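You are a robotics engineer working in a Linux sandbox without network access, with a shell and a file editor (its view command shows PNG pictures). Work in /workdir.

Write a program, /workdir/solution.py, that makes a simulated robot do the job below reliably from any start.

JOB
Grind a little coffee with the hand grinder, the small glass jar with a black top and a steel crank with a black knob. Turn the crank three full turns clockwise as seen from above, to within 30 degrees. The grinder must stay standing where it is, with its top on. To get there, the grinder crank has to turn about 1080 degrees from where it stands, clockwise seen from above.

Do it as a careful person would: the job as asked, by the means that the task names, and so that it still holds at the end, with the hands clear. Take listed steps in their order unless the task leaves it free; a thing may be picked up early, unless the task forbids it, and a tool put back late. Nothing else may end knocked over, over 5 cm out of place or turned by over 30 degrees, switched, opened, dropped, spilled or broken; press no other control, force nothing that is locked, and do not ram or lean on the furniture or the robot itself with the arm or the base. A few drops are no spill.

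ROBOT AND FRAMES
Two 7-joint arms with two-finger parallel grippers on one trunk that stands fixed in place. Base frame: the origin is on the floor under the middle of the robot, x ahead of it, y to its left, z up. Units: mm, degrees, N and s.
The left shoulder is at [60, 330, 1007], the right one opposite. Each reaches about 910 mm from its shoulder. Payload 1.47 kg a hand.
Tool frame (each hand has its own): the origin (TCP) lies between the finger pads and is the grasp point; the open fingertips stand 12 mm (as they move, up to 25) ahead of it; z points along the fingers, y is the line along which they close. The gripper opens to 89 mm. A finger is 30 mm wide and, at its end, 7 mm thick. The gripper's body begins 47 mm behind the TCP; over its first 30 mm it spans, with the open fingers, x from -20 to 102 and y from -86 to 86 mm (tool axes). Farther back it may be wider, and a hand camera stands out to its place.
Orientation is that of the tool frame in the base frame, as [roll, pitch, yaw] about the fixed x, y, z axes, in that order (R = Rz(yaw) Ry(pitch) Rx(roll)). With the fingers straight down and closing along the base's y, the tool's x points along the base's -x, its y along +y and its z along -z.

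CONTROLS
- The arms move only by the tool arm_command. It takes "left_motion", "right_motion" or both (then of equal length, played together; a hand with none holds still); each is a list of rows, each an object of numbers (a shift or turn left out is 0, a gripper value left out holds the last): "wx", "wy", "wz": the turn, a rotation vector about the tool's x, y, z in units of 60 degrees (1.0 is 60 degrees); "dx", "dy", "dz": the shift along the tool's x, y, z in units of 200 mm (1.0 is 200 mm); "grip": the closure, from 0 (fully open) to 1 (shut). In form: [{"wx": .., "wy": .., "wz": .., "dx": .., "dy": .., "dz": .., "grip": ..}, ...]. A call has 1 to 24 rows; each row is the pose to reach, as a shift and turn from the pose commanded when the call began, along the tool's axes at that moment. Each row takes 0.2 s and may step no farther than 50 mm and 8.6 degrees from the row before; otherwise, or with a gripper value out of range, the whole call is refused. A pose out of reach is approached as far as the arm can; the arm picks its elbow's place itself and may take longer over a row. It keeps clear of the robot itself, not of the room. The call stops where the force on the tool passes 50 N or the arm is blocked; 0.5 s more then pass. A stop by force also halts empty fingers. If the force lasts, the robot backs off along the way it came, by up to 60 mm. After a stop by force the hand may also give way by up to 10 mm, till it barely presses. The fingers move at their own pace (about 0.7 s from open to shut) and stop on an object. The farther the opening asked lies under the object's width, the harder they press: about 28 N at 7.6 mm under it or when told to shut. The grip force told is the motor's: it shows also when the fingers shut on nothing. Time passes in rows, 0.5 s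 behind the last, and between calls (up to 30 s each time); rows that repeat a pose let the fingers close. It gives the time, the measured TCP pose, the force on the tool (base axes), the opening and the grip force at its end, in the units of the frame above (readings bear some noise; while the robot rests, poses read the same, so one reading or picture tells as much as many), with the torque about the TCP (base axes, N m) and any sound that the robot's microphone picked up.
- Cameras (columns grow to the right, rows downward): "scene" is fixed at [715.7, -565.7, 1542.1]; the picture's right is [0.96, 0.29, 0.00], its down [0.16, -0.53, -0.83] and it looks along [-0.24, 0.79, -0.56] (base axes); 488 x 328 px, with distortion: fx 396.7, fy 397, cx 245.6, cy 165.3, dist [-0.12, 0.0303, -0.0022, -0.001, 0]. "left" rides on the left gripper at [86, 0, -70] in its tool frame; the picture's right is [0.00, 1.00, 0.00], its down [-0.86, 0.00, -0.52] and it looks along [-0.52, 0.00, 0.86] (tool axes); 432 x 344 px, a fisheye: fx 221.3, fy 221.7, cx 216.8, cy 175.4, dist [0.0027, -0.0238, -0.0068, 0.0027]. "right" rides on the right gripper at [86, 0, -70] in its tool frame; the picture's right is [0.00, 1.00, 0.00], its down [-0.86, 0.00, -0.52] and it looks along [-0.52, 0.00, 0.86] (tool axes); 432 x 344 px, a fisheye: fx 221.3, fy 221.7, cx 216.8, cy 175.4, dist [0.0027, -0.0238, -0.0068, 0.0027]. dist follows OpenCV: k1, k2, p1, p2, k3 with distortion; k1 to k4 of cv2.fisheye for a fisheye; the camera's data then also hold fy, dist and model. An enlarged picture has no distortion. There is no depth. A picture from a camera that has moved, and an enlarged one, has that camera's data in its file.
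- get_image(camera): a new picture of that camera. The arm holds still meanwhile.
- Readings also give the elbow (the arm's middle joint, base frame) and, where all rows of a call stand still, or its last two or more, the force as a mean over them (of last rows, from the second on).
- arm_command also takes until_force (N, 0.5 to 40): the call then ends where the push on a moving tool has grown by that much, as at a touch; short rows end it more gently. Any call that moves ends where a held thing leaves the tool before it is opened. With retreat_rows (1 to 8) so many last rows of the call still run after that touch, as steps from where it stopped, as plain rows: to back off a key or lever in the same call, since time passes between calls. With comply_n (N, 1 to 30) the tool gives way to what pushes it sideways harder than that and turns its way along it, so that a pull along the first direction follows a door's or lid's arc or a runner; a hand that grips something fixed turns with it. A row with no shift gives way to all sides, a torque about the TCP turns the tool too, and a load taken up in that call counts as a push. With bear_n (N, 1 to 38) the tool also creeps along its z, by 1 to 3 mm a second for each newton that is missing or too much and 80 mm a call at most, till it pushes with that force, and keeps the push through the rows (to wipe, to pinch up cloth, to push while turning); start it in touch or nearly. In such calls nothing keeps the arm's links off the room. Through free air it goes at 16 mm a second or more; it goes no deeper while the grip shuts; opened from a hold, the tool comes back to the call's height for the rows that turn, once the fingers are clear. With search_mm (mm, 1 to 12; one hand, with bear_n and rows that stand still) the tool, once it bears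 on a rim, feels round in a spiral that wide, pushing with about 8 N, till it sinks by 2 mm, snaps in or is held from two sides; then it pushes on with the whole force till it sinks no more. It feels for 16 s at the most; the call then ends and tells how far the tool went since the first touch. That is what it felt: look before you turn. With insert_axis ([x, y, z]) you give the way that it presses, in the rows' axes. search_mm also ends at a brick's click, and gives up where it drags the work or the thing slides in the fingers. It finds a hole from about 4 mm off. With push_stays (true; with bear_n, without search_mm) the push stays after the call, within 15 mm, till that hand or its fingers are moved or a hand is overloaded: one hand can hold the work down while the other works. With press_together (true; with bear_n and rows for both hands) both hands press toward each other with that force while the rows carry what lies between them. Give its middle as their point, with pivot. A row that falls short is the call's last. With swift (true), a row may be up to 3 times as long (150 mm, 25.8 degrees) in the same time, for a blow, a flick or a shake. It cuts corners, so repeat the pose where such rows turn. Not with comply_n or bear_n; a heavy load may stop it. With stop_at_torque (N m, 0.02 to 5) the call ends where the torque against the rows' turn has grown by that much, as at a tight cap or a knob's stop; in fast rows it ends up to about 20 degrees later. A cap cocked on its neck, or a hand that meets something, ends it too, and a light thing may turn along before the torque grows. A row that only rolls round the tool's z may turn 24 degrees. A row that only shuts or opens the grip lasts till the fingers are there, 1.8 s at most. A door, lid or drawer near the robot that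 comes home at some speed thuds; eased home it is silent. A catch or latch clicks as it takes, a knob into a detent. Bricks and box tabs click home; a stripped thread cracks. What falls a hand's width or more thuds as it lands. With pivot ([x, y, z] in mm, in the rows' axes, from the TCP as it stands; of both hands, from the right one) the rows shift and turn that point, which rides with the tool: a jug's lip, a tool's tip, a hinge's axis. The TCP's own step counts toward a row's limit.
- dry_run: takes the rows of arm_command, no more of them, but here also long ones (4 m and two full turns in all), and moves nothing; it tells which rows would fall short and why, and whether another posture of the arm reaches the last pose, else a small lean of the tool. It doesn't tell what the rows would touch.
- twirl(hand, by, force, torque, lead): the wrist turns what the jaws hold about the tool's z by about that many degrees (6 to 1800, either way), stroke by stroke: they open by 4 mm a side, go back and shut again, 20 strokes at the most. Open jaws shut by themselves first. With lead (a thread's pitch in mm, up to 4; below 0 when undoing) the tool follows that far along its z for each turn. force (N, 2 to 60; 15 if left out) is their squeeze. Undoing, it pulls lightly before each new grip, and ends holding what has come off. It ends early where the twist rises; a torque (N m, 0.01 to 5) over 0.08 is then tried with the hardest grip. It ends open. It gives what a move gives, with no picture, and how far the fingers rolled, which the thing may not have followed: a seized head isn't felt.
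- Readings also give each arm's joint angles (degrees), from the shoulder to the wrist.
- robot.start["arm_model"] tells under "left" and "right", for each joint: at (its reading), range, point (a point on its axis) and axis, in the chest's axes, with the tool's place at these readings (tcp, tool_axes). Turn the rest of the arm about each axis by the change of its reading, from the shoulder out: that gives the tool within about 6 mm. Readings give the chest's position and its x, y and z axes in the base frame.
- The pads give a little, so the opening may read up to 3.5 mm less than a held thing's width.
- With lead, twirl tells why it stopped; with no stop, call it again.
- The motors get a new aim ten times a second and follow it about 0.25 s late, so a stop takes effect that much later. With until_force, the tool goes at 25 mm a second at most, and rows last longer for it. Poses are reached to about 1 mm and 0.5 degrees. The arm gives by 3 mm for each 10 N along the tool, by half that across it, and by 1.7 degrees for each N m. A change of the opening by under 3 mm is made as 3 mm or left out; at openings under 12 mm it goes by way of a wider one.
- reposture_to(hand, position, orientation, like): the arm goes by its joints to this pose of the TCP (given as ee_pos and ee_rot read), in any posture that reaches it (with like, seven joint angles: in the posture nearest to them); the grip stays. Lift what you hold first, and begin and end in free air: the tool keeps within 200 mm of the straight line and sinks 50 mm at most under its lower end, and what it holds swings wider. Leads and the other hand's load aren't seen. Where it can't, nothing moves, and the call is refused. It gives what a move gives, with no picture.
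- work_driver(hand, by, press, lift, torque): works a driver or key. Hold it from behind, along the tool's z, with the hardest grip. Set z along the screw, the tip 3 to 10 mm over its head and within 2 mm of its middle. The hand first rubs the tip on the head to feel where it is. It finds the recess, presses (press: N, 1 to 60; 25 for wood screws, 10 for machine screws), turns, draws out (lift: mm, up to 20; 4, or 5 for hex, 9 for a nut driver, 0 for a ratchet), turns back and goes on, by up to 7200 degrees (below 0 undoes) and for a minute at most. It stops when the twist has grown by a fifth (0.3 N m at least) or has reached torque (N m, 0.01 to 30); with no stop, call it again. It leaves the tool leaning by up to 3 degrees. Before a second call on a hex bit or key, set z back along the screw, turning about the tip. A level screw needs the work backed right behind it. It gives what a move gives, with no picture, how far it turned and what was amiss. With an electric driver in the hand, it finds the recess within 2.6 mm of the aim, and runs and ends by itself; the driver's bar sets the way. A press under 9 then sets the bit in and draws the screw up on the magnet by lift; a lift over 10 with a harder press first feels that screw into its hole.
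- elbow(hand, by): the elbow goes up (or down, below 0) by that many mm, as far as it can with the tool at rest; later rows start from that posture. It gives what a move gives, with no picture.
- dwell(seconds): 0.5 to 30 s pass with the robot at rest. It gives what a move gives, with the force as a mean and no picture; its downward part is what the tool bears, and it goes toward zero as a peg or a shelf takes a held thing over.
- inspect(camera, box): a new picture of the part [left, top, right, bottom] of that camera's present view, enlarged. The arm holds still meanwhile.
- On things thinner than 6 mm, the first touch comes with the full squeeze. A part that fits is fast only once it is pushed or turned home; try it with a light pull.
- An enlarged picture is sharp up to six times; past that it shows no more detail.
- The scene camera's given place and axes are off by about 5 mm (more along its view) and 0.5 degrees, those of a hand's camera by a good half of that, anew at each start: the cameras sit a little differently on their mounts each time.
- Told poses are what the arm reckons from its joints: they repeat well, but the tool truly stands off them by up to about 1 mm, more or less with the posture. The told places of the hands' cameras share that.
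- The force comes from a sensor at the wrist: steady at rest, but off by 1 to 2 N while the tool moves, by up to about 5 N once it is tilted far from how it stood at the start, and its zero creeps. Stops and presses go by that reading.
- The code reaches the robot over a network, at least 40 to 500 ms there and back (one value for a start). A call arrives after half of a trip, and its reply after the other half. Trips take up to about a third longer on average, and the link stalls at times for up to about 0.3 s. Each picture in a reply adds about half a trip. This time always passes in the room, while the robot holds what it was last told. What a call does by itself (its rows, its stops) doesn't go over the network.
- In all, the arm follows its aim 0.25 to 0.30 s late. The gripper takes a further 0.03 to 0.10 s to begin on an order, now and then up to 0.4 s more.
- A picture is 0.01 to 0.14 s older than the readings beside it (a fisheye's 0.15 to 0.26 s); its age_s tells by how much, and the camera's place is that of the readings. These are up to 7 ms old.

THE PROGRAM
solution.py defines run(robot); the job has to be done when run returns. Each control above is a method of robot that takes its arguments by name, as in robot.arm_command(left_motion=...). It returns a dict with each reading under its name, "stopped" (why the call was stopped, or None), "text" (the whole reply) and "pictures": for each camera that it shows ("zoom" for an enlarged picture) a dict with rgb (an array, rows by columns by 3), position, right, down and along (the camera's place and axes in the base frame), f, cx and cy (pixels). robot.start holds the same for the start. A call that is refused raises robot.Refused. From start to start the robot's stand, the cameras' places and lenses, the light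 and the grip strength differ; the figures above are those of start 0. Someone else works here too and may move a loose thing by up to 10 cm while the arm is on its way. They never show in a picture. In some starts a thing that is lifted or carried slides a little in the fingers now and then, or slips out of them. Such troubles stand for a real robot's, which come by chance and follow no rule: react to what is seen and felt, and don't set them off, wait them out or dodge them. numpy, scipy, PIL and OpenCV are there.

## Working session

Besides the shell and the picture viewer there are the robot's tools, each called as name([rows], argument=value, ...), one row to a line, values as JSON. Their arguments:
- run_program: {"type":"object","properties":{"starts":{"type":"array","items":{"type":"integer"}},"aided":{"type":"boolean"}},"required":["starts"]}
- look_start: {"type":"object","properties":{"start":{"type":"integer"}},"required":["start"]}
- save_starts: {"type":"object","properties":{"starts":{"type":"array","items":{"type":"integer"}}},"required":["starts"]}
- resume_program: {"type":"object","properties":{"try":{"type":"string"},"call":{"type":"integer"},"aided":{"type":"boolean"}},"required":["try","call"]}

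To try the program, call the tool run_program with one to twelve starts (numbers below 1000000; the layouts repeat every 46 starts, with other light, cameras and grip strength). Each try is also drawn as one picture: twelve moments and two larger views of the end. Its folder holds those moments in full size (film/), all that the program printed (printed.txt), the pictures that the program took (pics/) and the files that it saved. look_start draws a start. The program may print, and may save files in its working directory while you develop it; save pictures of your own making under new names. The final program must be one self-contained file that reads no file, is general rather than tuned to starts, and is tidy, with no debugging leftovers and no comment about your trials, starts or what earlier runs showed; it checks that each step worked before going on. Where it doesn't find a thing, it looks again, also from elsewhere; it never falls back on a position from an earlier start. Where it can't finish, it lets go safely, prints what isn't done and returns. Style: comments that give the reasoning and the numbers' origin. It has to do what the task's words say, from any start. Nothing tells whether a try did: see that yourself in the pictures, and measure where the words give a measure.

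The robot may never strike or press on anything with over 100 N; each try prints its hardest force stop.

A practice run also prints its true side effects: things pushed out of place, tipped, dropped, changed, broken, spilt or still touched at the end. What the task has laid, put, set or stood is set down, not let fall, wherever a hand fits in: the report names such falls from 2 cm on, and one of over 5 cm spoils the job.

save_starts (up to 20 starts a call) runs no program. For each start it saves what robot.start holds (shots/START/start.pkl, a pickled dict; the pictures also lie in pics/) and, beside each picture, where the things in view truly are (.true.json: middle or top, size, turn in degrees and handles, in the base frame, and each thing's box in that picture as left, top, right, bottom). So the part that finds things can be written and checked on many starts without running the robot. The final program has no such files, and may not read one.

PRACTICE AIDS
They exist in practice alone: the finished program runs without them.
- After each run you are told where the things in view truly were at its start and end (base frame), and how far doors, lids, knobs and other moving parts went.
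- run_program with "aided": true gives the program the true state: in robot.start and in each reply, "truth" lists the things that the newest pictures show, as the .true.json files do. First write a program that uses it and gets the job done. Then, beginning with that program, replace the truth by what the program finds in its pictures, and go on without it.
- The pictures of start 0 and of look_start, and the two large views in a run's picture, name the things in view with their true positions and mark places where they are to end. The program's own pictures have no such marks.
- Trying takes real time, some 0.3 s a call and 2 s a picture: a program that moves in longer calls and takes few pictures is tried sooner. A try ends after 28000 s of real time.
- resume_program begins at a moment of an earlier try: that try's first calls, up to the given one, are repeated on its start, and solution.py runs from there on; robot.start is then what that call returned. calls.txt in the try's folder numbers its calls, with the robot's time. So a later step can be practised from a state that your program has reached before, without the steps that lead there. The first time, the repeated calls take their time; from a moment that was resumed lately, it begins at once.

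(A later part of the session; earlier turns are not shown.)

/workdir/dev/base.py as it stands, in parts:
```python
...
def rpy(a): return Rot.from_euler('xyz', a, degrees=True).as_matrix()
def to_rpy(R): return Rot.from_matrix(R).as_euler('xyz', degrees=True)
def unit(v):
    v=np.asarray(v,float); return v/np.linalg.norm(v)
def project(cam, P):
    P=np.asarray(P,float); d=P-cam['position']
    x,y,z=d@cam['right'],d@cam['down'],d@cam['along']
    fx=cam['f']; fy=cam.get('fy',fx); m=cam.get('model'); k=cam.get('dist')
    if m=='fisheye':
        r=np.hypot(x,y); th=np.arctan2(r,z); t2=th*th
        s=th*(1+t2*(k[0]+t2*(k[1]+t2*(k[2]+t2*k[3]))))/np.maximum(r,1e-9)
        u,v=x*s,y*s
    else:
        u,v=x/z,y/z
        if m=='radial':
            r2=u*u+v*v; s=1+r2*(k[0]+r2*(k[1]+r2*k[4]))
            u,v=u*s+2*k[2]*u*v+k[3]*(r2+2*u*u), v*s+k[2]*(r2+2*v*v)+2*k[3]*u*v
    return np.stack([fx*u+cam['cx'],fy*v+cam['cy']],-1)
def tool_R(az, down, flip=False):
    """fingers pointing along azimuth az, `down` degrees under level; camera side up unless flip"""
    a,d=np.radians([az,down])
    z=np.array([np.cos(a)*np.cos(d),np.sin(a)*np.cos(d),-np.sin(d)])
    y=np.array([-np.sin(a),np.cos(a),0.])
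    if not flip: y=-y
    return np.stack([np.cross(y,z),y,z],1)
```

View /tmp/a.png

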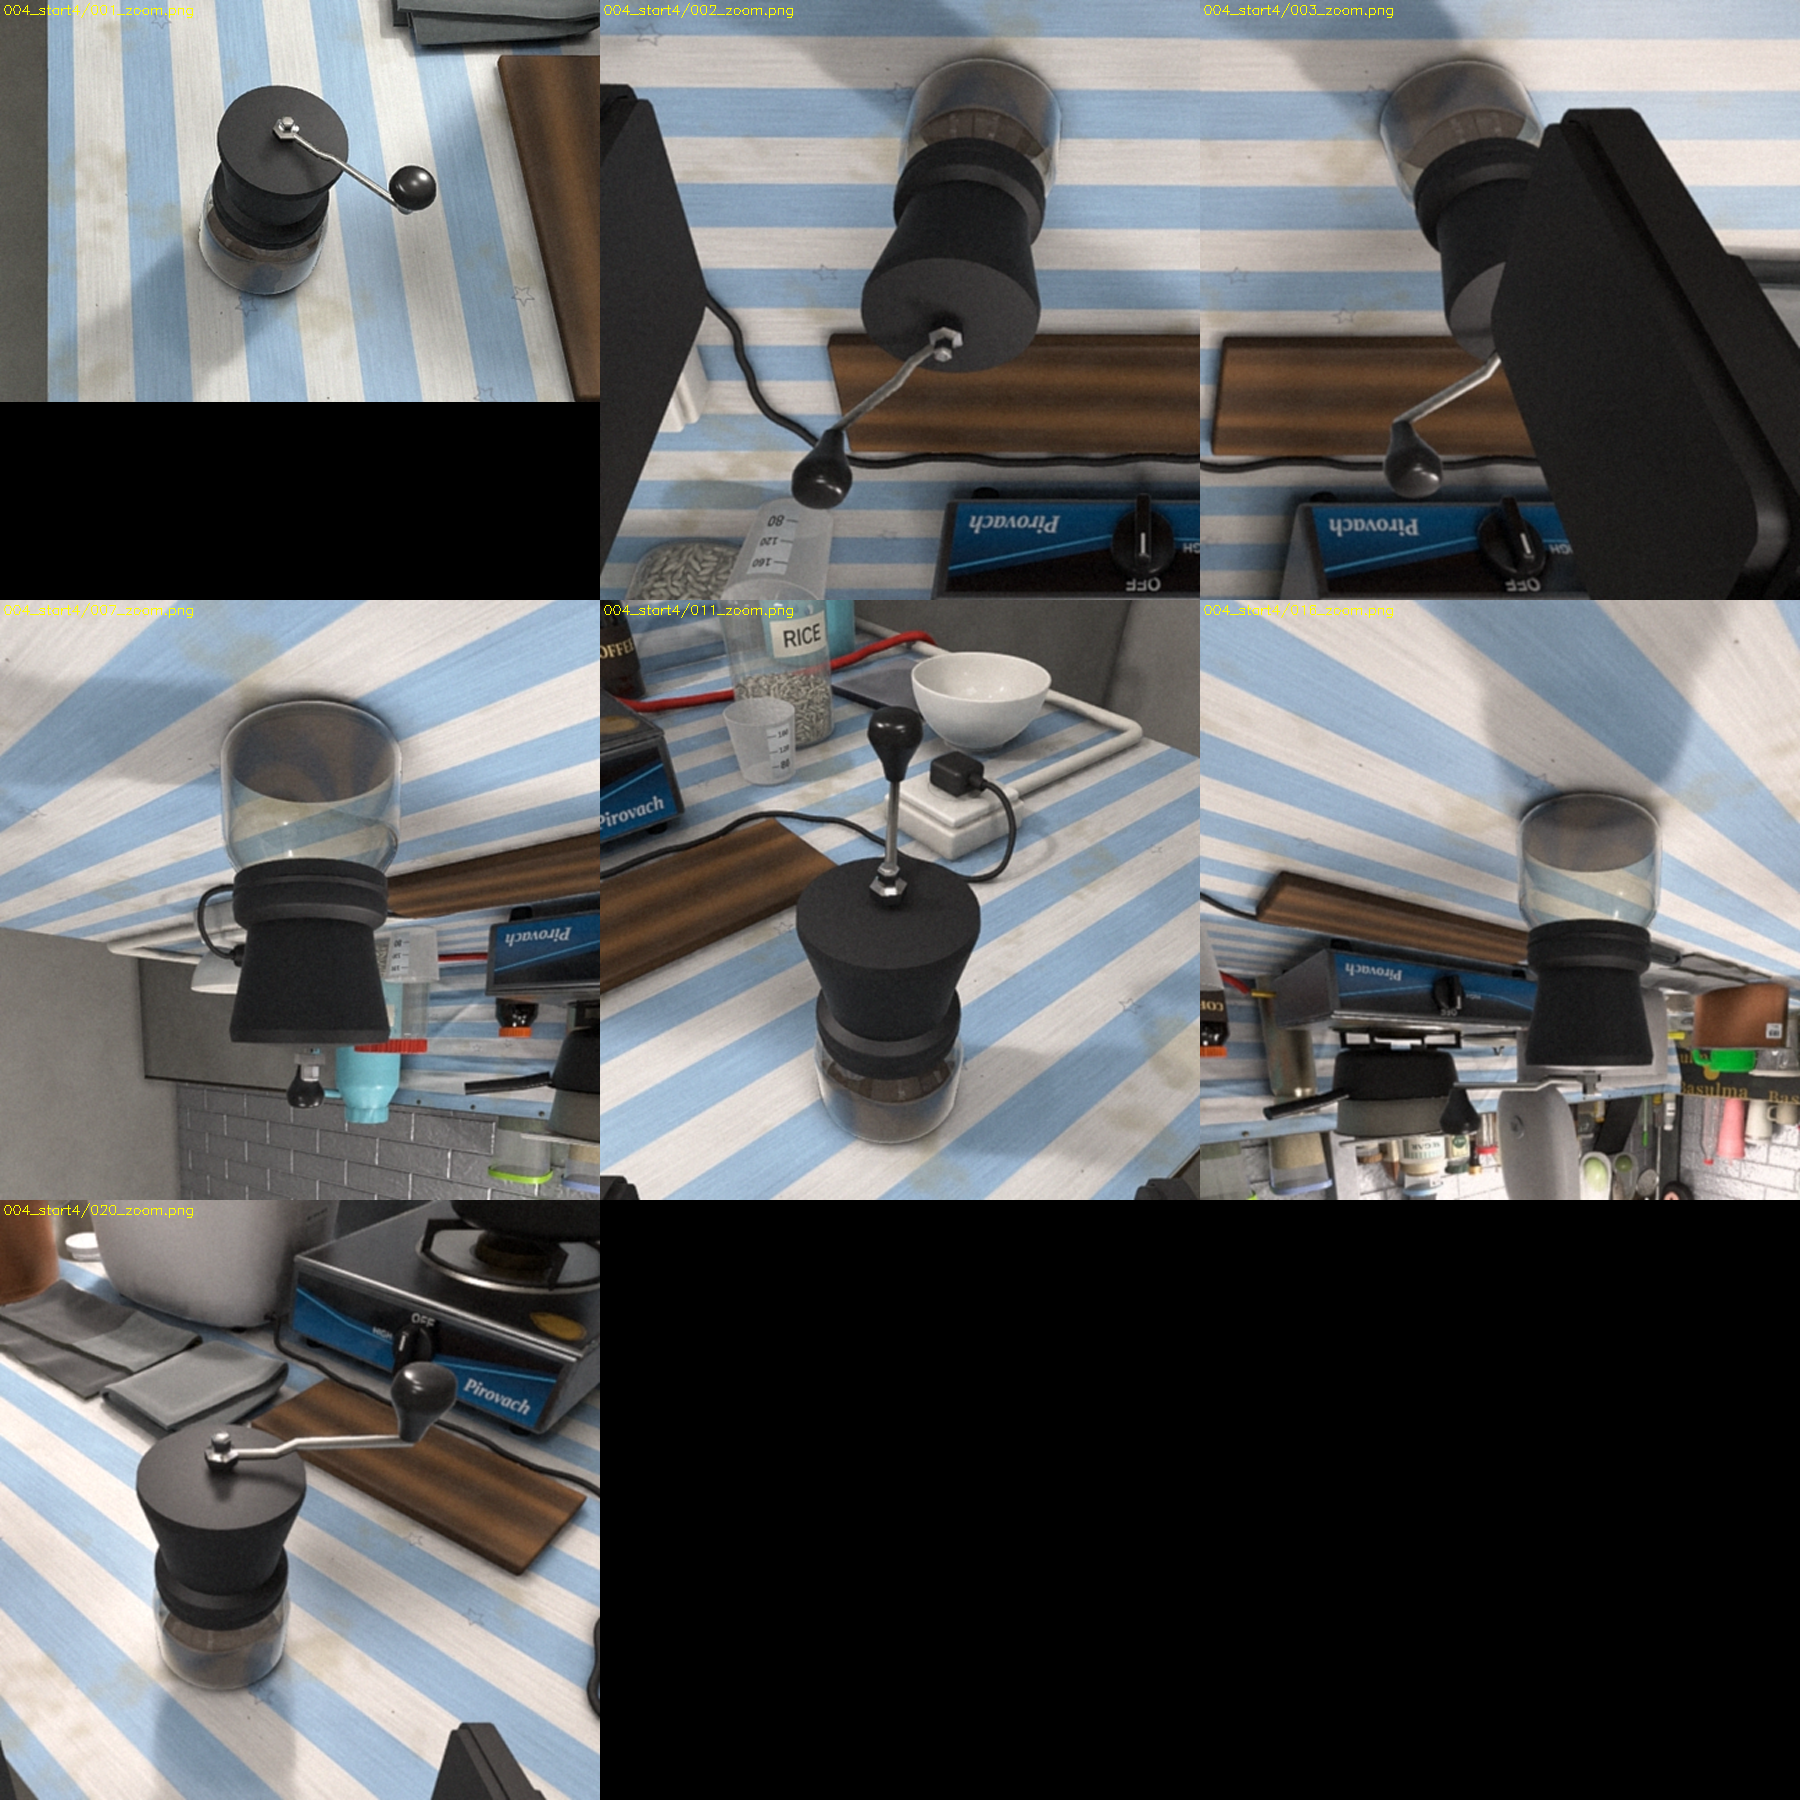

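View /workdir/runs/004_start4/film.png

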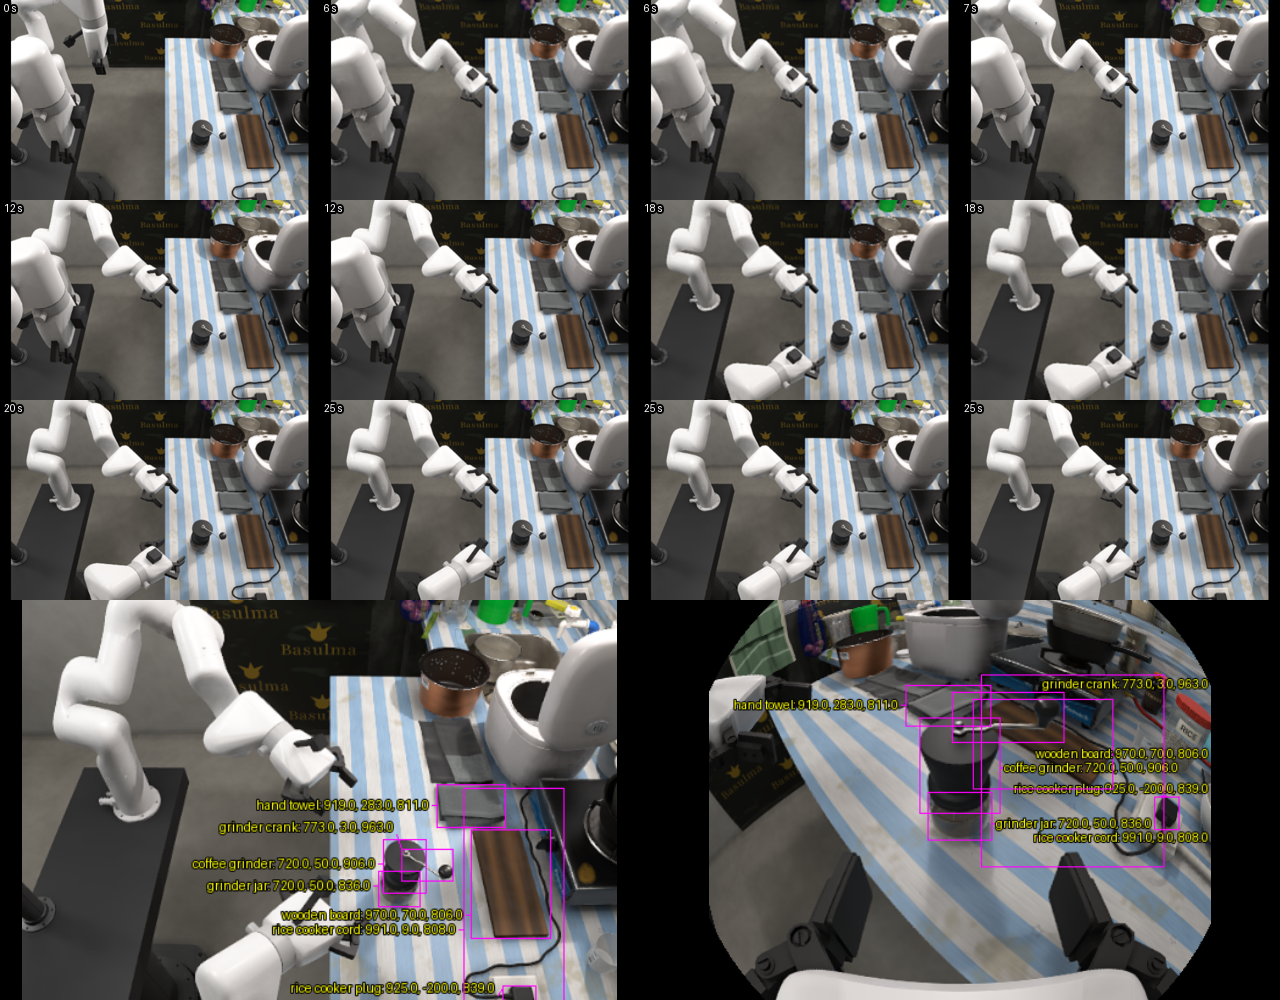

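```bash
cd /workdir; cat > dev/rect.py <<'E'
import sys; sys.path.insert(0,'dev')
from base import *
def load(f):
    c=json.load(open(f+'.json')); 
    for k in ('position','right','down','along'): c[k]=np.array(c[k])
    c['rgb']=cv2.imread(f+'.png')[:,:,::-1]; return c
def plane_view(c,o,e1,e2,r1,r2,s=5):
    a=np.arange(r1[0],r1[1],1/s); b=np.arange(r2[1],r2[0],-1/s)
    A,B=np.meshgrid(a,b); P=o+A[...,None]*e1+B[...,None]*e2
    uv=project(c,P).astype(np.float32)
    im=cv2.remap(np.ascontiguousarray(c['rgb'][:,:,::-1]),uv[...,0],uv[...,1],cv2.INTER_CUBIC)
    im=(255*(im/255.)**0.6).astype(np.uint8)
    for x in range(int(np.ceil(r1[0]/10))*10,int(r1[1]),10):
        X=int((x-r1[0])*s); cv2.line(im,(X,0),(X,im.shape[0]),(0,180,0),1); cv2.putText(im,str(x),(X,12),0,0.4,(0,0,255),1)
    for y in range(int(np.ceil(r2[0]/10))*10,int(r2[1]),10):
        Y=int((r2[1]-y)*s); cv2.line(im,(0,Y),(im.shape[1],Y),(0,180,0),1); cv2.putText(im,str(y),(0,Y),0,0.4,(0,0,255),1)
    return im
if __name__=='__main__':
    o=np.array([720,50,0.]); ims=[]
    for f in ('007','016','020'):
        c=load('runs/004_start4/pics/%s_zoom'%f)
        d=o-c['position']; d[2]=0; d=unit(d); e1=np.array([d[1],-d[0],0]); print(c['position'],e1)
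        ims.append(plane_view(c,o,e1,np.array([0,0,1.]),(-50,110 if f!='007' else 50),(785,1005),4.5))
    cv2.imwrite('/tmp/a.png',np.hstack(ims))
E
python3 dev/rect.py
```

```text
[510.3 227.1 928.2] [-0.64522335 -0.763994    0.        ]
[ 526.4 -143.6  928.6] [ 0.70710678 -0.70710678  0.        ]
[ 568.1 -102.  1090.8] [ 0.70733942 -0.70687407  0.        ]
```

View /tmp/a.png

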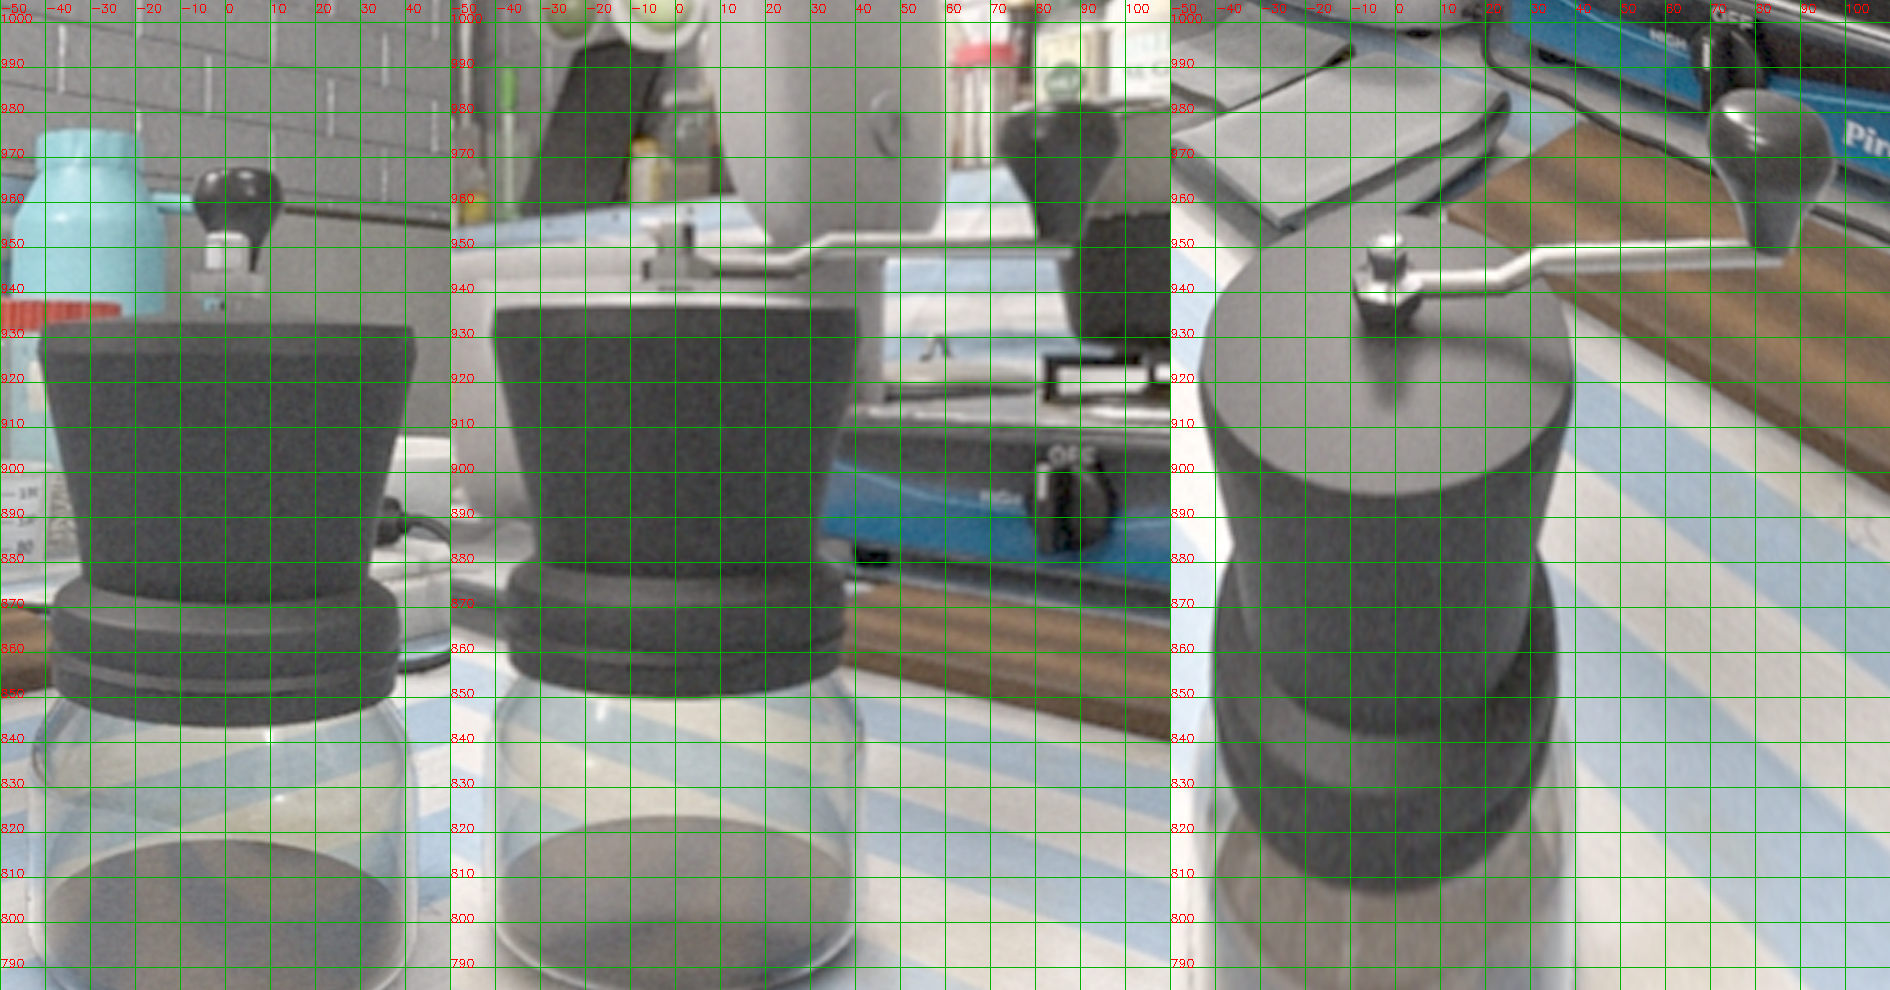

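```bash
cd /workdir; cat >> dev/base.py <<'E'

class Kin:
    def __init__(s, start, hand):
        m=start['arm_model'][hand]
        C=np.array(start['chest axes']).T; o=np.array(start['chest position'])
        s.q0=np.array(m['at']); s.lo,s.hi=np.array(m['range']).T
        s.pt=np.array(m['point'])@C.T+o; s.ax=np.array(m['axis'])@C.T
        s.tcp=C@m['tcp']+o; s.R0=C@np.array(m['tool_axes']).T
    def fk(s,q,joints=False):
        R=np.eye(3); t=np.zeros(3); pts=[]
        for a,p,d in zip(s.ax,s.pt,np.radians(np.asarray(q)-s.q0)):
            pts.append(R@p+t)
            Q=Rot.from_rotvec(a*d).as_matrix(); t=t+R@(p-Q@p); R=R@Q
        if joints: return np.array(pts)
        return R@s.tcp+t, R@s.R0
    def ik(s,p,R,seed,w=0.02):
        from scipy.optimize import least_squares
        seed=np.clip(seed,s.lo+3,s.hi-3)
        def res(q):
            a,B=s.fk(q)
            return np.r_[a-p,200*Rot.from_matrix(B@R.T).as_rotvec(),w*(q-seed)]
        r=least_squares(res,seed,bounds=(s.lo+2,s.hi-2))
        return r.x,np.linalg.norm(r.fun[:6])
E
cat > /tmp/k.py <<'E'
import sys; sys.path.insert(0,'dev')
from base import *
np.set_printoptions(precision=0,suppress=True,linewidth=200)
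d=pickle.load(open('shots/3/start.pkl','rb'))
L=Kin(d,'left');Rr=Kin(d,'right')
print(L.fk([107.0, -48.1, -92.2, 148.5, -2.5, -28.2, -51.0])[0],Rr.fk([116.7, -87.1, -88.8, 127.5, -130.5, 26.9, 47.1])[0])
for piv in ([770,50],[720,0],[720,100],[670,50]):
  piv=np.array(piv+[0.])
  azl=np.degrees(np.arctan2(piv[1]-330,piv[0]-60)); azr=np.degrees(np.arctan2(piv[1]+330,piv[0]-60))
  print('piv',piv,azl,azr)
  for dn in (30,40):
    q=np.array([25,10,0,100,0,30,0.])
    for a in range(0,360,90):
        p=piv+[86*np.cos(np.radians(a+azl)),86*np.sin(np.radians(a+azl)),980]
        q,e=L.ik(p,tool_R(azl,dn),q); print(' crank',dn,a,q,'%.1f'%e,L.fk(q,1)[3],L.fk(q,1)[4])
  for dn in (0,10):
    for daz in (0,15):
      q,e=Rr.ik(piv+[0,0,830],tool_R(azr+daz,dn),np.array([25,40,0,100,0,-30,0.])); print(' hold',dn,daz,q,'%.1f'%e,Rr.fk(q,1)[3],Rr.fk(q,1)[4])
E
python3 /tmp/k.py
```

```text
[583. 165. 986.] [595. -78. 987.]
piv [770.  50.   0.] -21.522600107907078 28.156191448272576
 crank 30 0 [22. 52. -0. 69.  0. -1. -0.] 0.0 [ 305.  233. 1146.] [ 616.  110. 1038.]
 crank 30 90 [ -1.  37.  17.  97. -10. -12.  -4.] 0.0 [ 277.  318. 1211.] [ 566.  218. 1038.]
 crank 30 180 [ 16.  21.   8. 121.   8. -22.  -9.] 0.0 [ 207.  281. 1261.] [ 452.  163. 1038.]
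 crank 30 270 [ 44.  37. -16.  97.  17. -12.  -4.] 0.0 [ 227.  191. 1210.] [ 502.   58. 1038.]
 crank 40 0 [22. 53. -0. 60.  1. 17. -0.] 0.0 [ 307.  232. 1142.] [ 628.  105. 1080.]
 crank 40 90 [  4.  35.  13.  92.   3.   5. -12.] 0.0 [ 268.  303. 1218.] [ 575.  202. 1082.]
 crank 40 180 [ 23.  18.  -0. 117.   4.  -5.  -4.] 0.0 [ 192.  276. 1268.] [ 467.  164. 1081.]
 crank 40 270 [ 40.  35. -14.  92.   2.   5.   9.] 0.0 [ 228.  204. 1218.] [ 522.   68. 1081.]
 hold 0 0 [ 28.  83.   1.  61.  -0. -55.  -0.] 0.0 [ 322. -191.  988.] [552. -66. 754.]
 hold 0 15 [ 18.  89.   3.  50. -32. -52.  18.] 0.0 [ 338. -235.  962.] [ 606. -136.  758.]
 hold 10 0 [ 28.  73.   1.  73.  -0. -47.  -1.] 0.0 [ 321. -192. 1041.] [544. -70. 798.]
 hold 10 15 [ 15.  77.   8.  65. -37. -44.  15.] 0.0 [ 345. -246. 1021.] [ 597. -140.  801.]
piv [720.   0.   0.] -26.56505117707799 26.56505117707799
 crank 30 0 [27. 46.  0. 79. -0. -5.  0.] 0.0 [ 282.  219. 1172.] [ 572.   74. 1038.]
 crank 30 90 [  2.  33.  18. 104. -13. -15.  -1.] 0.0 [ 260.  306. 1226.] [ 533.  189. 1038.]
 crank 30 180 [ 19.  18.  10. 127.   7. -25.  -8.] 0.0 [ 188.  277. 1271.] [ 413.  141. 1038.]
 crank 30 270 [ 50.  33. -15. 103.  20. -15.  -8.] 0.0 [ 201.  185. 1225.] [ 452.   27. 1038.]
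 crank 40 0 [26. 46.  0. 72. -0. 12.  0.] 0.0 [ 281.  220. 1173.] [ 584.   68. 1080.]
 crank 40 90 [  6.  31.  16.  99.   1.   2. -12.] 0.0 [ 250.  296. 1234.] [ 540.  169. 1082.]
 crank 40 180 [ 27.  14.   0. 123.   5.  -7.  -4.] 0.0 [ 170.  273. 1278.] [ 428.  140. 1081.]
 crank 40 270 [ 48.  31. -17.  99.   2.   2.   9.] 0.0 [ 199.  196. 1233.] [ 475.   40. 1081.]
 hold 0 0 [ 26.  72.   0.  86.  -0. -69.  -0.] 0.0 [ 324. -199. 1045.] [ 499. -110.  754.]
 hold 0 15 [ 17.  75.   1.  81. -26. -67.  10.] 0.0 [ 343. -242. 1035.] [ 544. -173.  755.]
 hold 10 0 [ 26.  64.   0.  95.  -0. -59.  -0.] 0.0 [ 316. -203. 1089.] [ 491. -114.  798.]
 hold 10 15 [ 15.  66.   3.  90. -29. -57.   9.] 0.0 [ 338. -252. 1079.] [ 536. -179.  799.]
piv [720. 100.   0.] -19.21267181718563 33.08485292873498
 crank 30 0 [ 19.  39.   0.  92.  -0. -11.  -0.] 0.0 [ 271.  256. 1203.] [ 563.  155. 1038.]
 crank 30 90 [ -7.  27.  17. 114. -18. -19.   5.] 0.0 [ 238.  337. 1246.] [ 513.  270. 1038.]
 crank 30 180 [  8.  12.  13. 135.   6. -27.  -7.] 0.0 [ 168.  303. 1283.] [ 398.  202. 1038.]
 crank 30 270 [ 42.  27. -11. 113.  27. -19. -15.] 0.0 [ 199.  219. 1246.] [ 449.   83. 1040.]
 crank 40 0 [20. 37. -0. 87.  1.  6. -1.] 0.0 [ 267.  256. 1208.] [ 576.  149. 1080.]
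 crank 40 90 [ -7.  24.  21. 110.   3.  -2. -14.] 0.0 [ 226.  332. 1254.] [ 519.  242. 1082.]
 crank 40 180 [ 19.   8.   3. 131.  11.  -9. -10.] 0.1 [ 148.  298. 1290.] [ 410.  194. 1081.]
 crank 40 270 [ 48.  25. -23. 109.   8.  -2.   5.] 0.0 [ 186.  219. 1253.] [ 469.  103. 1081.]
 hold 0 0 [ 32.  80.   2.  69.  -1. -59.  -1.] 0.0 [ 311. -171. 1007.] [512. -33. 754.]
 hold 0 15 [ 23.  83.   3.  61. -30. -57.  14.] 0.0 [ 332. -212.  988.] [569. -96. 756.]
 hold 10 0 [ 32.  70.   2.  80.  -0. -50.  -2.] 0.0 [ 308. -173. 1056.] [504. -38. 798.]
 hold 10 15 [ 20.  74.   7.  73. -34. -47.  12.] 0.0 [ 336. -224. 1040.] [ 561. -101.  800.]
piv [670.  50.   0.] -24.655898744081615 31.920876219933184
 crank 30 0 [ 25.  34.   0. 101.  -0. -14.   0.] 0.0 [ 247.  244. 1222.] [ 519.  119. 1038.]
 crank 30 90 [ -2.  23.  15. 120. -22. -22.  10.] 0.0 [ 220.  322. 1258.] [ 483.  244. 1038.]
 crank 30 180 [ 11.   8.  15. 141.   4. -29.  -5.] 0.0 [ 145.  299. 1291.] [ 361.  185. 1038.]
 crank 30 270 [ 44.  22.  -5. 118.  32. -23. -20.] 0.0 [ 178.  222. 1258.] [ 396.   52. 1042.]
 crank 40 0 [25. 32.  0. 95.  0.  3. -0.] 0.0 [ 242.  246. 1227.] [ 532.  113. 1080.]
 crank 40 90 [ -8.  20.  27. 116.   0.  -4. -12.] 0.0 [ 208.  328. 1265.] [ 484.  213. 1082.]
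 crank 40 180 [ 15.   4.  13. 137.  17. -11. -15.] 0.1 [ 124.  300. 1296.] [ 369.  167. 1082.]
 crank 40 270 [ 61.  21. -28. 116.  13.  -4.   1.] 0.0 [ 154.  213. 1264.] [ 418.   72. 1080.]
 hold 0 0 [ 31.  70.   2.  92.  -1. -72.  -2.] 0.0 [ 312. -180. 1056.] [459. -79. 754.]
 hold 0 15 [ 21.  72.   3.  87. -26. -70.   7.] 0.0 [ 334. -221. 1047.] [ 508. -136.  755.]
 hold 10 0 [ 30.  62.   2. 100.  -0. -62.  -2.] 0.0 [ 303. -185. 1100.] [451. -84. 798.]
 hold 10 15 [ 19.  64.   4.  96. -29. -60.   6.] 0.0 [ 328. -231. 1091.] [ 501. -143.  799.]
```

```bash
cd /workdir; cat >> dev/base.py <<'E'

def pose(r,hand): return np.array(r[hand+'_ee_pos']), rpy(r[hand+'_ee_rot'])
def row(p0,R0,p,R,grip=None):
    d=R0.T@(p-p0)/200; w=Rot.from_matrix(R0.T@R).as_rotvec()/np.radians(60)
    o=dict(zip(('dx','dy','dz','wx','wy','wz'),map(float,np.r_[d,w])))
    if grip is not None: o['grip']=float(grip)
    return o
def zoom(robot,cam,pic,P,mm):
    c=project(pic,P); d=np.linalg.norm(P-pic['position']); h=max(mm/d*pic['f'],30)
    H,W=pic['rgb'].shape[:2]
    return robot.inspect(camera=cam,box=[int(max(0,c[0]-h)),int(max(0,c[1]-h)),int(min(W,c[0]+h)),int(min(H,c[1]+h))])
E
cat dev/base.py > solution.py; cat >> solution.py <<'E'
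def run(robot):
    s=robot.start
    sc=s['pictures']['scene']
    P=np.array([600,-100,1150.])
    y=unit(P-[60,0,0]-sc['position'])
    z=unit(np.array([1,0,0])-y*y[0]); R=np.stack([np.cross(-y,z),-y,z],1)
    r=robot.reposture_to(hand='right',position=list(P),orientation=list(to_rpy(R)))
    print(r['text'])
    for g in (0,0.12,0.7):
        r=robot.arm_command(right_motion=[{'grip':g}])
        print(r['right_ee_pos'],r['right_ee_rot'],r['right_opening'],list(r['pictures']))
        zoom(robot,'scene',sc,P-z*90+R[:,0]*20,140)
    R2=R@rpy([0,0,90])
    r=robot.reposture_to(hand='right',position=list(P),orientation=list(to_rpy(R2)))
    for g in (0.7,0.12,0):
        r=robot.arm_command(right_motion=[{'grip':g}])
        print(r['right_ee_pos'],r['right_ee_rot'],r['right_opening'],list(r['pictures']))
        zoom(robot,'scene',sc,P-z*60,120)
E
```

```text
(no output)
```

run_program(starts=[4])

```text
start 4: the program ran to its end; ended at 18 s after 14 calls; force stops 0; side effects: none; picture: runs/005_start4/film.png
truly, at the start (base frame, mm): grinder crank middle [773.0, 3.0, 963.0], turned to -0.0 degrees (shut 0.0, open 360.0)
truly, at the end (base frame, mm): grinder crank middle [773.0, 3.0, 963.0], turned to -0.0 degrees (shut 0.0, open 360.0); coffee grinder middle [720.0, 50.0, 906.0], turned -90.0 degrees; grinder jar middle [720.0, 50.0, 836.0], turned -90.0 degrees
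truly, parts that move: grinder crank turns from 0 (shut) to 360 (open) degrees: -0 at the start, -0 to -0 on the way, -0 at the end
time: 5.0
left_ee_pos: [366.9, 139.3, 1199.2]
left_ee_rot: [179.9, 0.0, -179.8]
left_force: [0.0, 0.2, 0.2]
left_wrist_torque: [-0.02, 0.0, 0.01]
left_opening: 88.9
left_grasp_force: 0.1
left_joint angles: [68.0, -19.6, -26.4, 95.3, -8.9, 102.3, -138.9]
left_elbow: [61.0, 389.0, 1299.0]
right_ee_pos: [600.3, -100.3, 1149.9]
right_ee_rot: [92.2, -31.0, 89.9]
right_force: [-0.6, 0.7, 0.2]
right_wrist_torque: [-0.04, -0.03, -0.09]
right_opening: 88.9
right_grasp_force: 0.0
right_joint angles: [49.4, -10.0, -18.0, 127.8, -128.1, 40.6, 74.6]
right_elbow: [70.9, -341.9, 1304.1]
chest position: [-0.0, -0.0, 1007.1]
chest axes: [[1.0, 0.0, 0.0], [0.0, 1.0, 0.0], [0.0, 0.0, 1.0]]
[600.3, -100.4, 1150.2] [92.2, -31.0, 89.8] 88.9 []
[600.3, -100.4, 1150.2] [92.3, -31.5, 89.8] 78.1 []
[600.3, -100.4, 1150.1] [92.3, -31.5, 89.8] 26.4 []
[599.9, -100.0, 1150.3] [-93.5, -58.7, -86.1] 26.4 []
[599.9, -100.1, 1150.3] [-93.6, -58.7, -86.1] 78.1 []
[599.9, -100.1, 1150.3] [-93.5, -58.7, -86.1] 88.9 []
```

```bash
cd /workdir; ls runs/005_start4/pics; cat > /tmp/g.py <<'E'
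import sys,glob; sys.path.insert(0,'dev')
from rect import *
fs=sorted(glob.glob('runs/005_start4/pics/*zoom.png'))
R=rpy([92.3,-31.5,89.8]); o=np.array([600.3,-100.4,1150.2]); ims=[]
for f in (fs[1],fs[2]): ims.append(plane_view(load(f[:-4]),o,R[:,2],R[:,0],(-200,40),(-60,120),3.8))
R=rpy([-93.5,-58.7,-86.1]); im2=[]
for f in (fs[3],fs[4]): im2.append(plane_view(load(f[:-4]),o,R[:,2],R[:,1],(-200,40),(-90,90),3.8))
cv2.imwrite('/tmp/a.png',np.vstack([np.hstack(ims),np.hstack(im2)]))
E
python3 /tmp/g.py
```

```text
000_left.json
000_left.png
000_right.json
000_right.png
000_scene.json
000_scene.png
004_zoom.json
004_zoom.png
006_zoom.json
006_zoom.png
008_zoom.json
008_zoom.png
012_zoom.json
012_zoom.png
014_zoom.json
014_zoom.png
016_zoom.json
016_zoom.png
```

View /tmp/a.png

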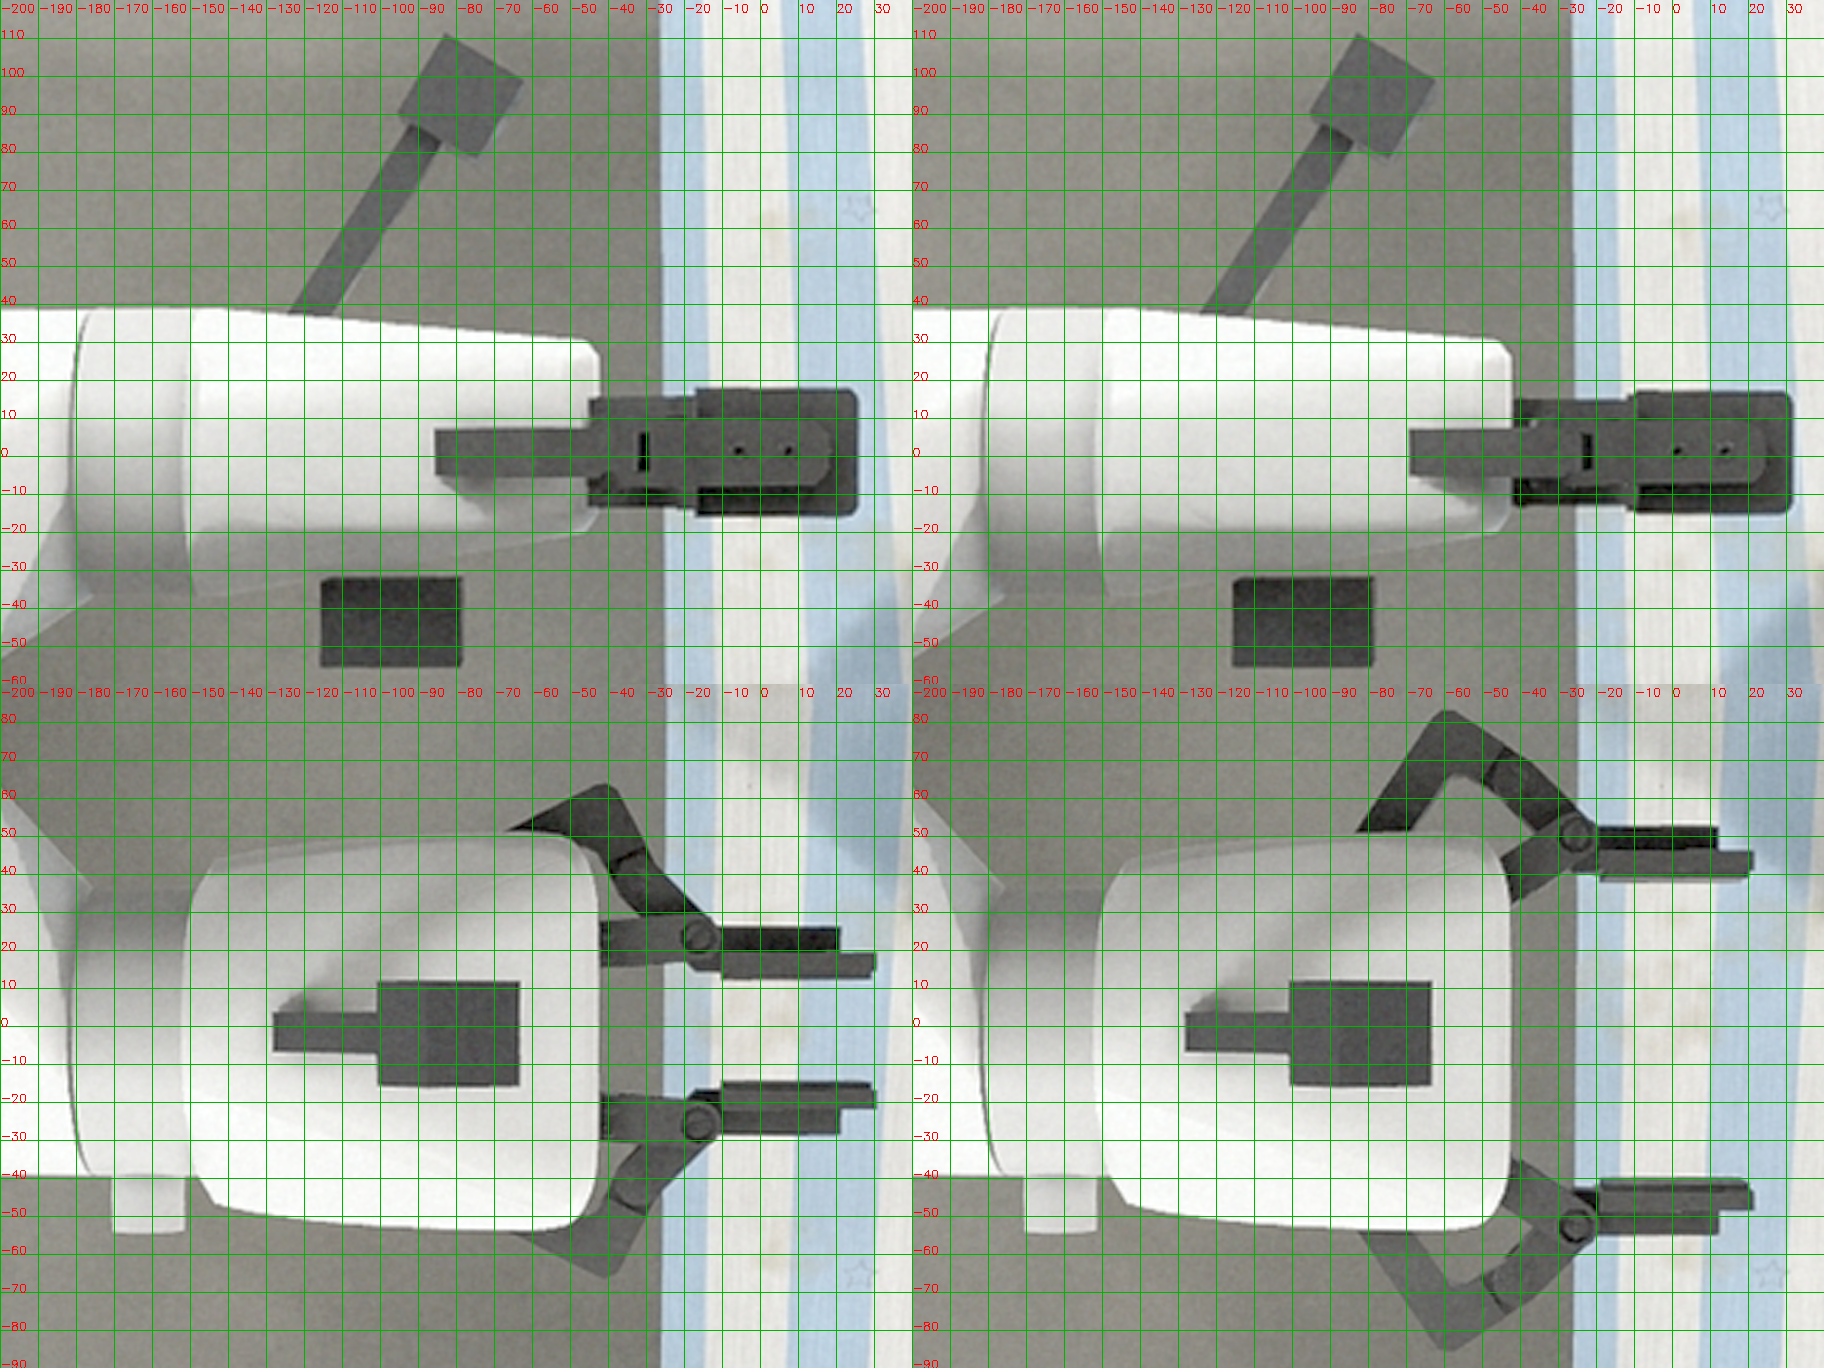

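```bash
cd /workdir; cat >> dev/base.py <<'E'

class Bot:
    def __init__(s,robot):
        s.robot=robot; s.r=robot.start; s.kin={h:Kin(robot.start,h) for h in ('left','right')}
        s.cmd={h:pose(s.r,h) for h in ('left','right')}
    def show(s,tag=''):
        r=s.r; print(tag,r['time'],r['stopped'],*['| %s %s %s F%s T%s o%s g%s'%(h[0],r[h+'_ee_pos'],r[h+'_ee_rot'],r[h+'_force'],r[h+'_wrist_torque'],r[h+'_opening'],r[h+'_grasp_force']) for h in s.verbose],[l for l in r['text'].split('\n') if 'sound' in l or 'short' in l])
    verbose=('left','right')
    def repost(s,hand,p,R,seed):
        q,e=s.kin[hand].ik(p,R,np.array(seed,float))
        s.r=s.robot.reposture_to(hand=hand,position=list(map(float,p)),orientation=list(map(float,to_rpy(R))),like=list(map(float,q)))
        s.cmd[hand]=(np.array(p,float),R); print(q.round(),s.r[hand+'_joint angles'])
    def path(s,hand,ps,Rs=None,grip=None,**kw):
        p0,R0=s.cmd[hand]
        Rs=Rs or [R0]*len(ps)
        s.r=s.robot.arm_command(**{hand+'_motion':[row(p0,R0,p,R,grip) for p,R in zip(ps,Rs)]},**kw)
        s.cmd[hand]=pose(s.r,hand) if s.r['stopped'] else (np.array(ps[-1],float),Rs[-1])
        return s.r
    def line(s,hand,p,R=None,step=25,grip=None,**kw):
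        p0,R0=s.cmd[hand]; R=R0 if R is None else R
        w=Rot.from_matrix(R0.T@R).as_rotvec()
        n=int(min(24,max(1,np.ceil(np.linalg.norm(p-p0)/step),np.ceil(np.degrees(np.linalg.norm(w))/6))))
        ts=np.arange(1,n+1)/n
        return s.path(hand,[p0+(p-p0)*t for t in ts],[R0@Rot.from_rotvec(w*t).as_matrix() for t in ts],grip,**kw)
    def grip(s,hand,g):
        s.r=s.robot.arm_command(**{hand+'_motion':[{'grip':float(g)}]}); return s.r
def truth(r,name):
    for t in r.get('truth',[]):
        if t['name']==name: return t
E
cat dev/base.py > solution.py; cat >> solution.py <<'E'
def run(robot):
    b=Bot(robot); b.verbose=('left',)
    t=truth(robot.start,'grinder crank'); piv=np.array(t['pivot']); piv[2]=0
    R=tool_R(-25,40)
    def K(a): return piv+[86*np.cos(np.radians(a)),86*np.sin(np.radians(a)),972]
    b.repost('left',K(-42)+[0,0,60]-R[:,2]*60,R,[25,40,0,80,0,10,0]); b.show()
    r=robot.get_image(camera='left'); print(r['truth'])
    b.grip('left',1)
    off=np.array([0,0,4])-R[:,2]*12
    b.line('left',K(-20)+off+[0,0,50]); b.line('left',K(-20)+off); b.show()
    for a in range(-24,-50,-4):
        b.line('left',K(a)+off,step=2); b.show(a)
        r=robot.get_image(camera='left'); print([(t['name'],t.get('now'),t.get('centre'),t.get('pivot'),t.get('turn')) for t in r['truth'] if 'grind' in t['name']])
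    print(r['truth'])
    zoom(robot,'scene',robot.start['pictures']['scene'],piv+[0,0,920],150)
    b.line('left',K(-40)+off+[0,0,60])
E
```

```text
(no output)
```

run_program(starts=[4], aided=true)

```text
start 4: the program ran to its end; ended at 27 s after 21 calls; force stops 0; side effects: none; picture: runs/006_start4/film.png
truly, at the start (base frame, mm): grinder crank middle [773.0, 3.0, 963.0], turned to -0.0 degrees (shut 0.0, open 360.0)
truly, at the end (base frame, mm): grinder crank middle [746.0, -16.0, 963.0], turned to -26.3 degrees (shut 0.0, open 360.0); coffee grinder middle [720.0, 50.0, 906.0], turned -90.0 degrees; grinder jar middle [720.0, 50.0, 836.0], turned -90.0 degrees; wooden board middle [970.0, 70.0, 806.0], turned -90.0 degrees; rice cooker plug middle [925.0, -200.0, 839.0], turned -90.0 degrees; rice cooker cord middle [991.0, 9.0, 808.0]; stove knob middle [1061.0, 138.0, 850.0], turned to 0.0 degrees (shut 0.0, open 160.0); hand towel middle [919.0, 283.0, 811.0], its own corners [[840.0, 237.0, 803.0], [850.0, 232.0, 808.0], [854.0, 215.0, 809.0], [841.0, 239.0, 821.0]], 29% lying open; rice paddle middle [1176.0, 118.0, 1054.0], turned 90.0 degrees; measuring cup middle [1125.0, -120.0, 831.0], turned -90.0 degrees
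truly, parts that move: grinder crank turns from 0 (shut) to 360 (open) degrees: -0 at the start, -26.3 to -0 on the way, -26.3 at the end; stove knob turns from 0 (shut) to 160 (open) degrees: 0 at the start, 0 to 0 on the way, 0 at the end
rinder', None, [720.0, 50.0, 906.0], None, None), ('grinder jar', None, [720.0, 50.0, 836.0], None, None)]
-44 22.1 None | l [774.3, -5.6, 984.0] [179.9, -50.0, -24.7] F[0.3, -0.1, 0.1] T[0.03, 0.03, 0.0] o0.0 g20.6 []
[('grinder crank', -21.2, [752.0, -13.0, 963.0], [720.0, 50.0, 941.0], None), ('coffee grinder', None, [720.0, 50.0, 906.0], None, None), ('grinder jar', None, [720.0, 50.0, 836.0], None, None)]
-48 24.4 None | l [769.3, -10.2, 984.0] [179.8, -50.0, -24.7] F[0.1, 0.0, 0.3] T[0.03, 0.04, -0.02] o0.0 g20.6 []
[('grinder crank', -26.3, [746.0, -16.0, 963.0], [720.0, 50.0, 941.0], None), ('coffee grinder', None, [720.0, 50.0, 906.0], None, None), ('grinder jar', None, [720.0, 50.0, 836.0], None, None)]
[{'name': 'grinder crank', 'centre': [746.0, -16.0, 963.0], 'handles': [[752.0, -30.0, 969.0]], 'moves': 'turns', 'axis': [0.0, 0.0, 1.0], 'pivot': [720.0, 50.0, 941.0], 'now': -26.3, 'shut_open': [0.0, 360.0]}, {'name': 'coffee grinder', 'centre': [720.0, 50.0, 906.0], 'size': [82.0, 82.0, 68.0], 'yaw': -90.0, 'tilt': 0, 'foot_top_z': [872.0, 940.0]}, {'name': 'grinder jar', 'centre': [720.0, 50.0, 836.0], 'size': [84.0, 80.0, 72.0], 'yaw': -90.0, 'tilt': 0, 'foot_top_z': [800.0, 872.0]}, {'name': 'rice cooker plug', 'centre': [925.0, -200.0, 839.0], 'size': [36.0, 40.0, 43.0], 'yaw': -90.0, 'tilt': 0, 'foot_top_z': [817.0, 860.0]}, {'name': 'wooden board', 'centre': [970.0, 70.0, 806.0], 'size': [270.0, 115.0, 12.0], 'yaw': -90.0, 'tilt': 0, 'foot_top_z': [800.0, 812.0]}, {'name': 'rice cooker cord', 'centre': [991.0, 9.0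, 808.0], 'corners': [[1078.0, 324.0, 822.0], [1078.0, 324.0, 822.0], [834.0, -175.0, 812.0], [895.0, -200.0, 850.0]], 'top_z': 853.0}, {'name': 'stove knob', 'centre': [1061.0, 138.0, 850.0], 'handles': [[1053.0, 138.0, 850.0]], 'moves': 'turns', 'axis': [-1.0, 0.0, 0.0], 'pivot': [1071.0, 138.0, 850.0], 'now': 0.0, 'shut_open': [0.0, 160.0]}, {'name': 'hand towel', 'centre': [919.0, 283.0, 811.0], 'corners': [[994.0, 334.0, 806.0], [845.0, 346.0, 809.0], [854.0, 215.0, 809.0], [990.0, 226.0, 823.0]], 'top_z': 831.0, 'own_corners': [[840.0, 237.0, 803.0], [850.0, 232.0, 808.0], [854.0, 215.0, 809.0], [841.0, 239.0, 821.0]], 'lies_open': 0.29}, {'name': 'measuring cup', 'centre': [1125.0, -120.0, 831.0], 'size': [70.0, 70.0, 62.0], 'yaw': -90.0, 'tilt': 0, 'foot_top_z': [800.0, 862.0]}, {'name': 'rice paddle', 'centre': [1176.0, 118.0, 1054.0], 'size': [201.0, 60.0, 7.0], 'yaw': 90.0, 'tilt': 0, 'foot_top_z': [1051.0, 1058.0]}]
```

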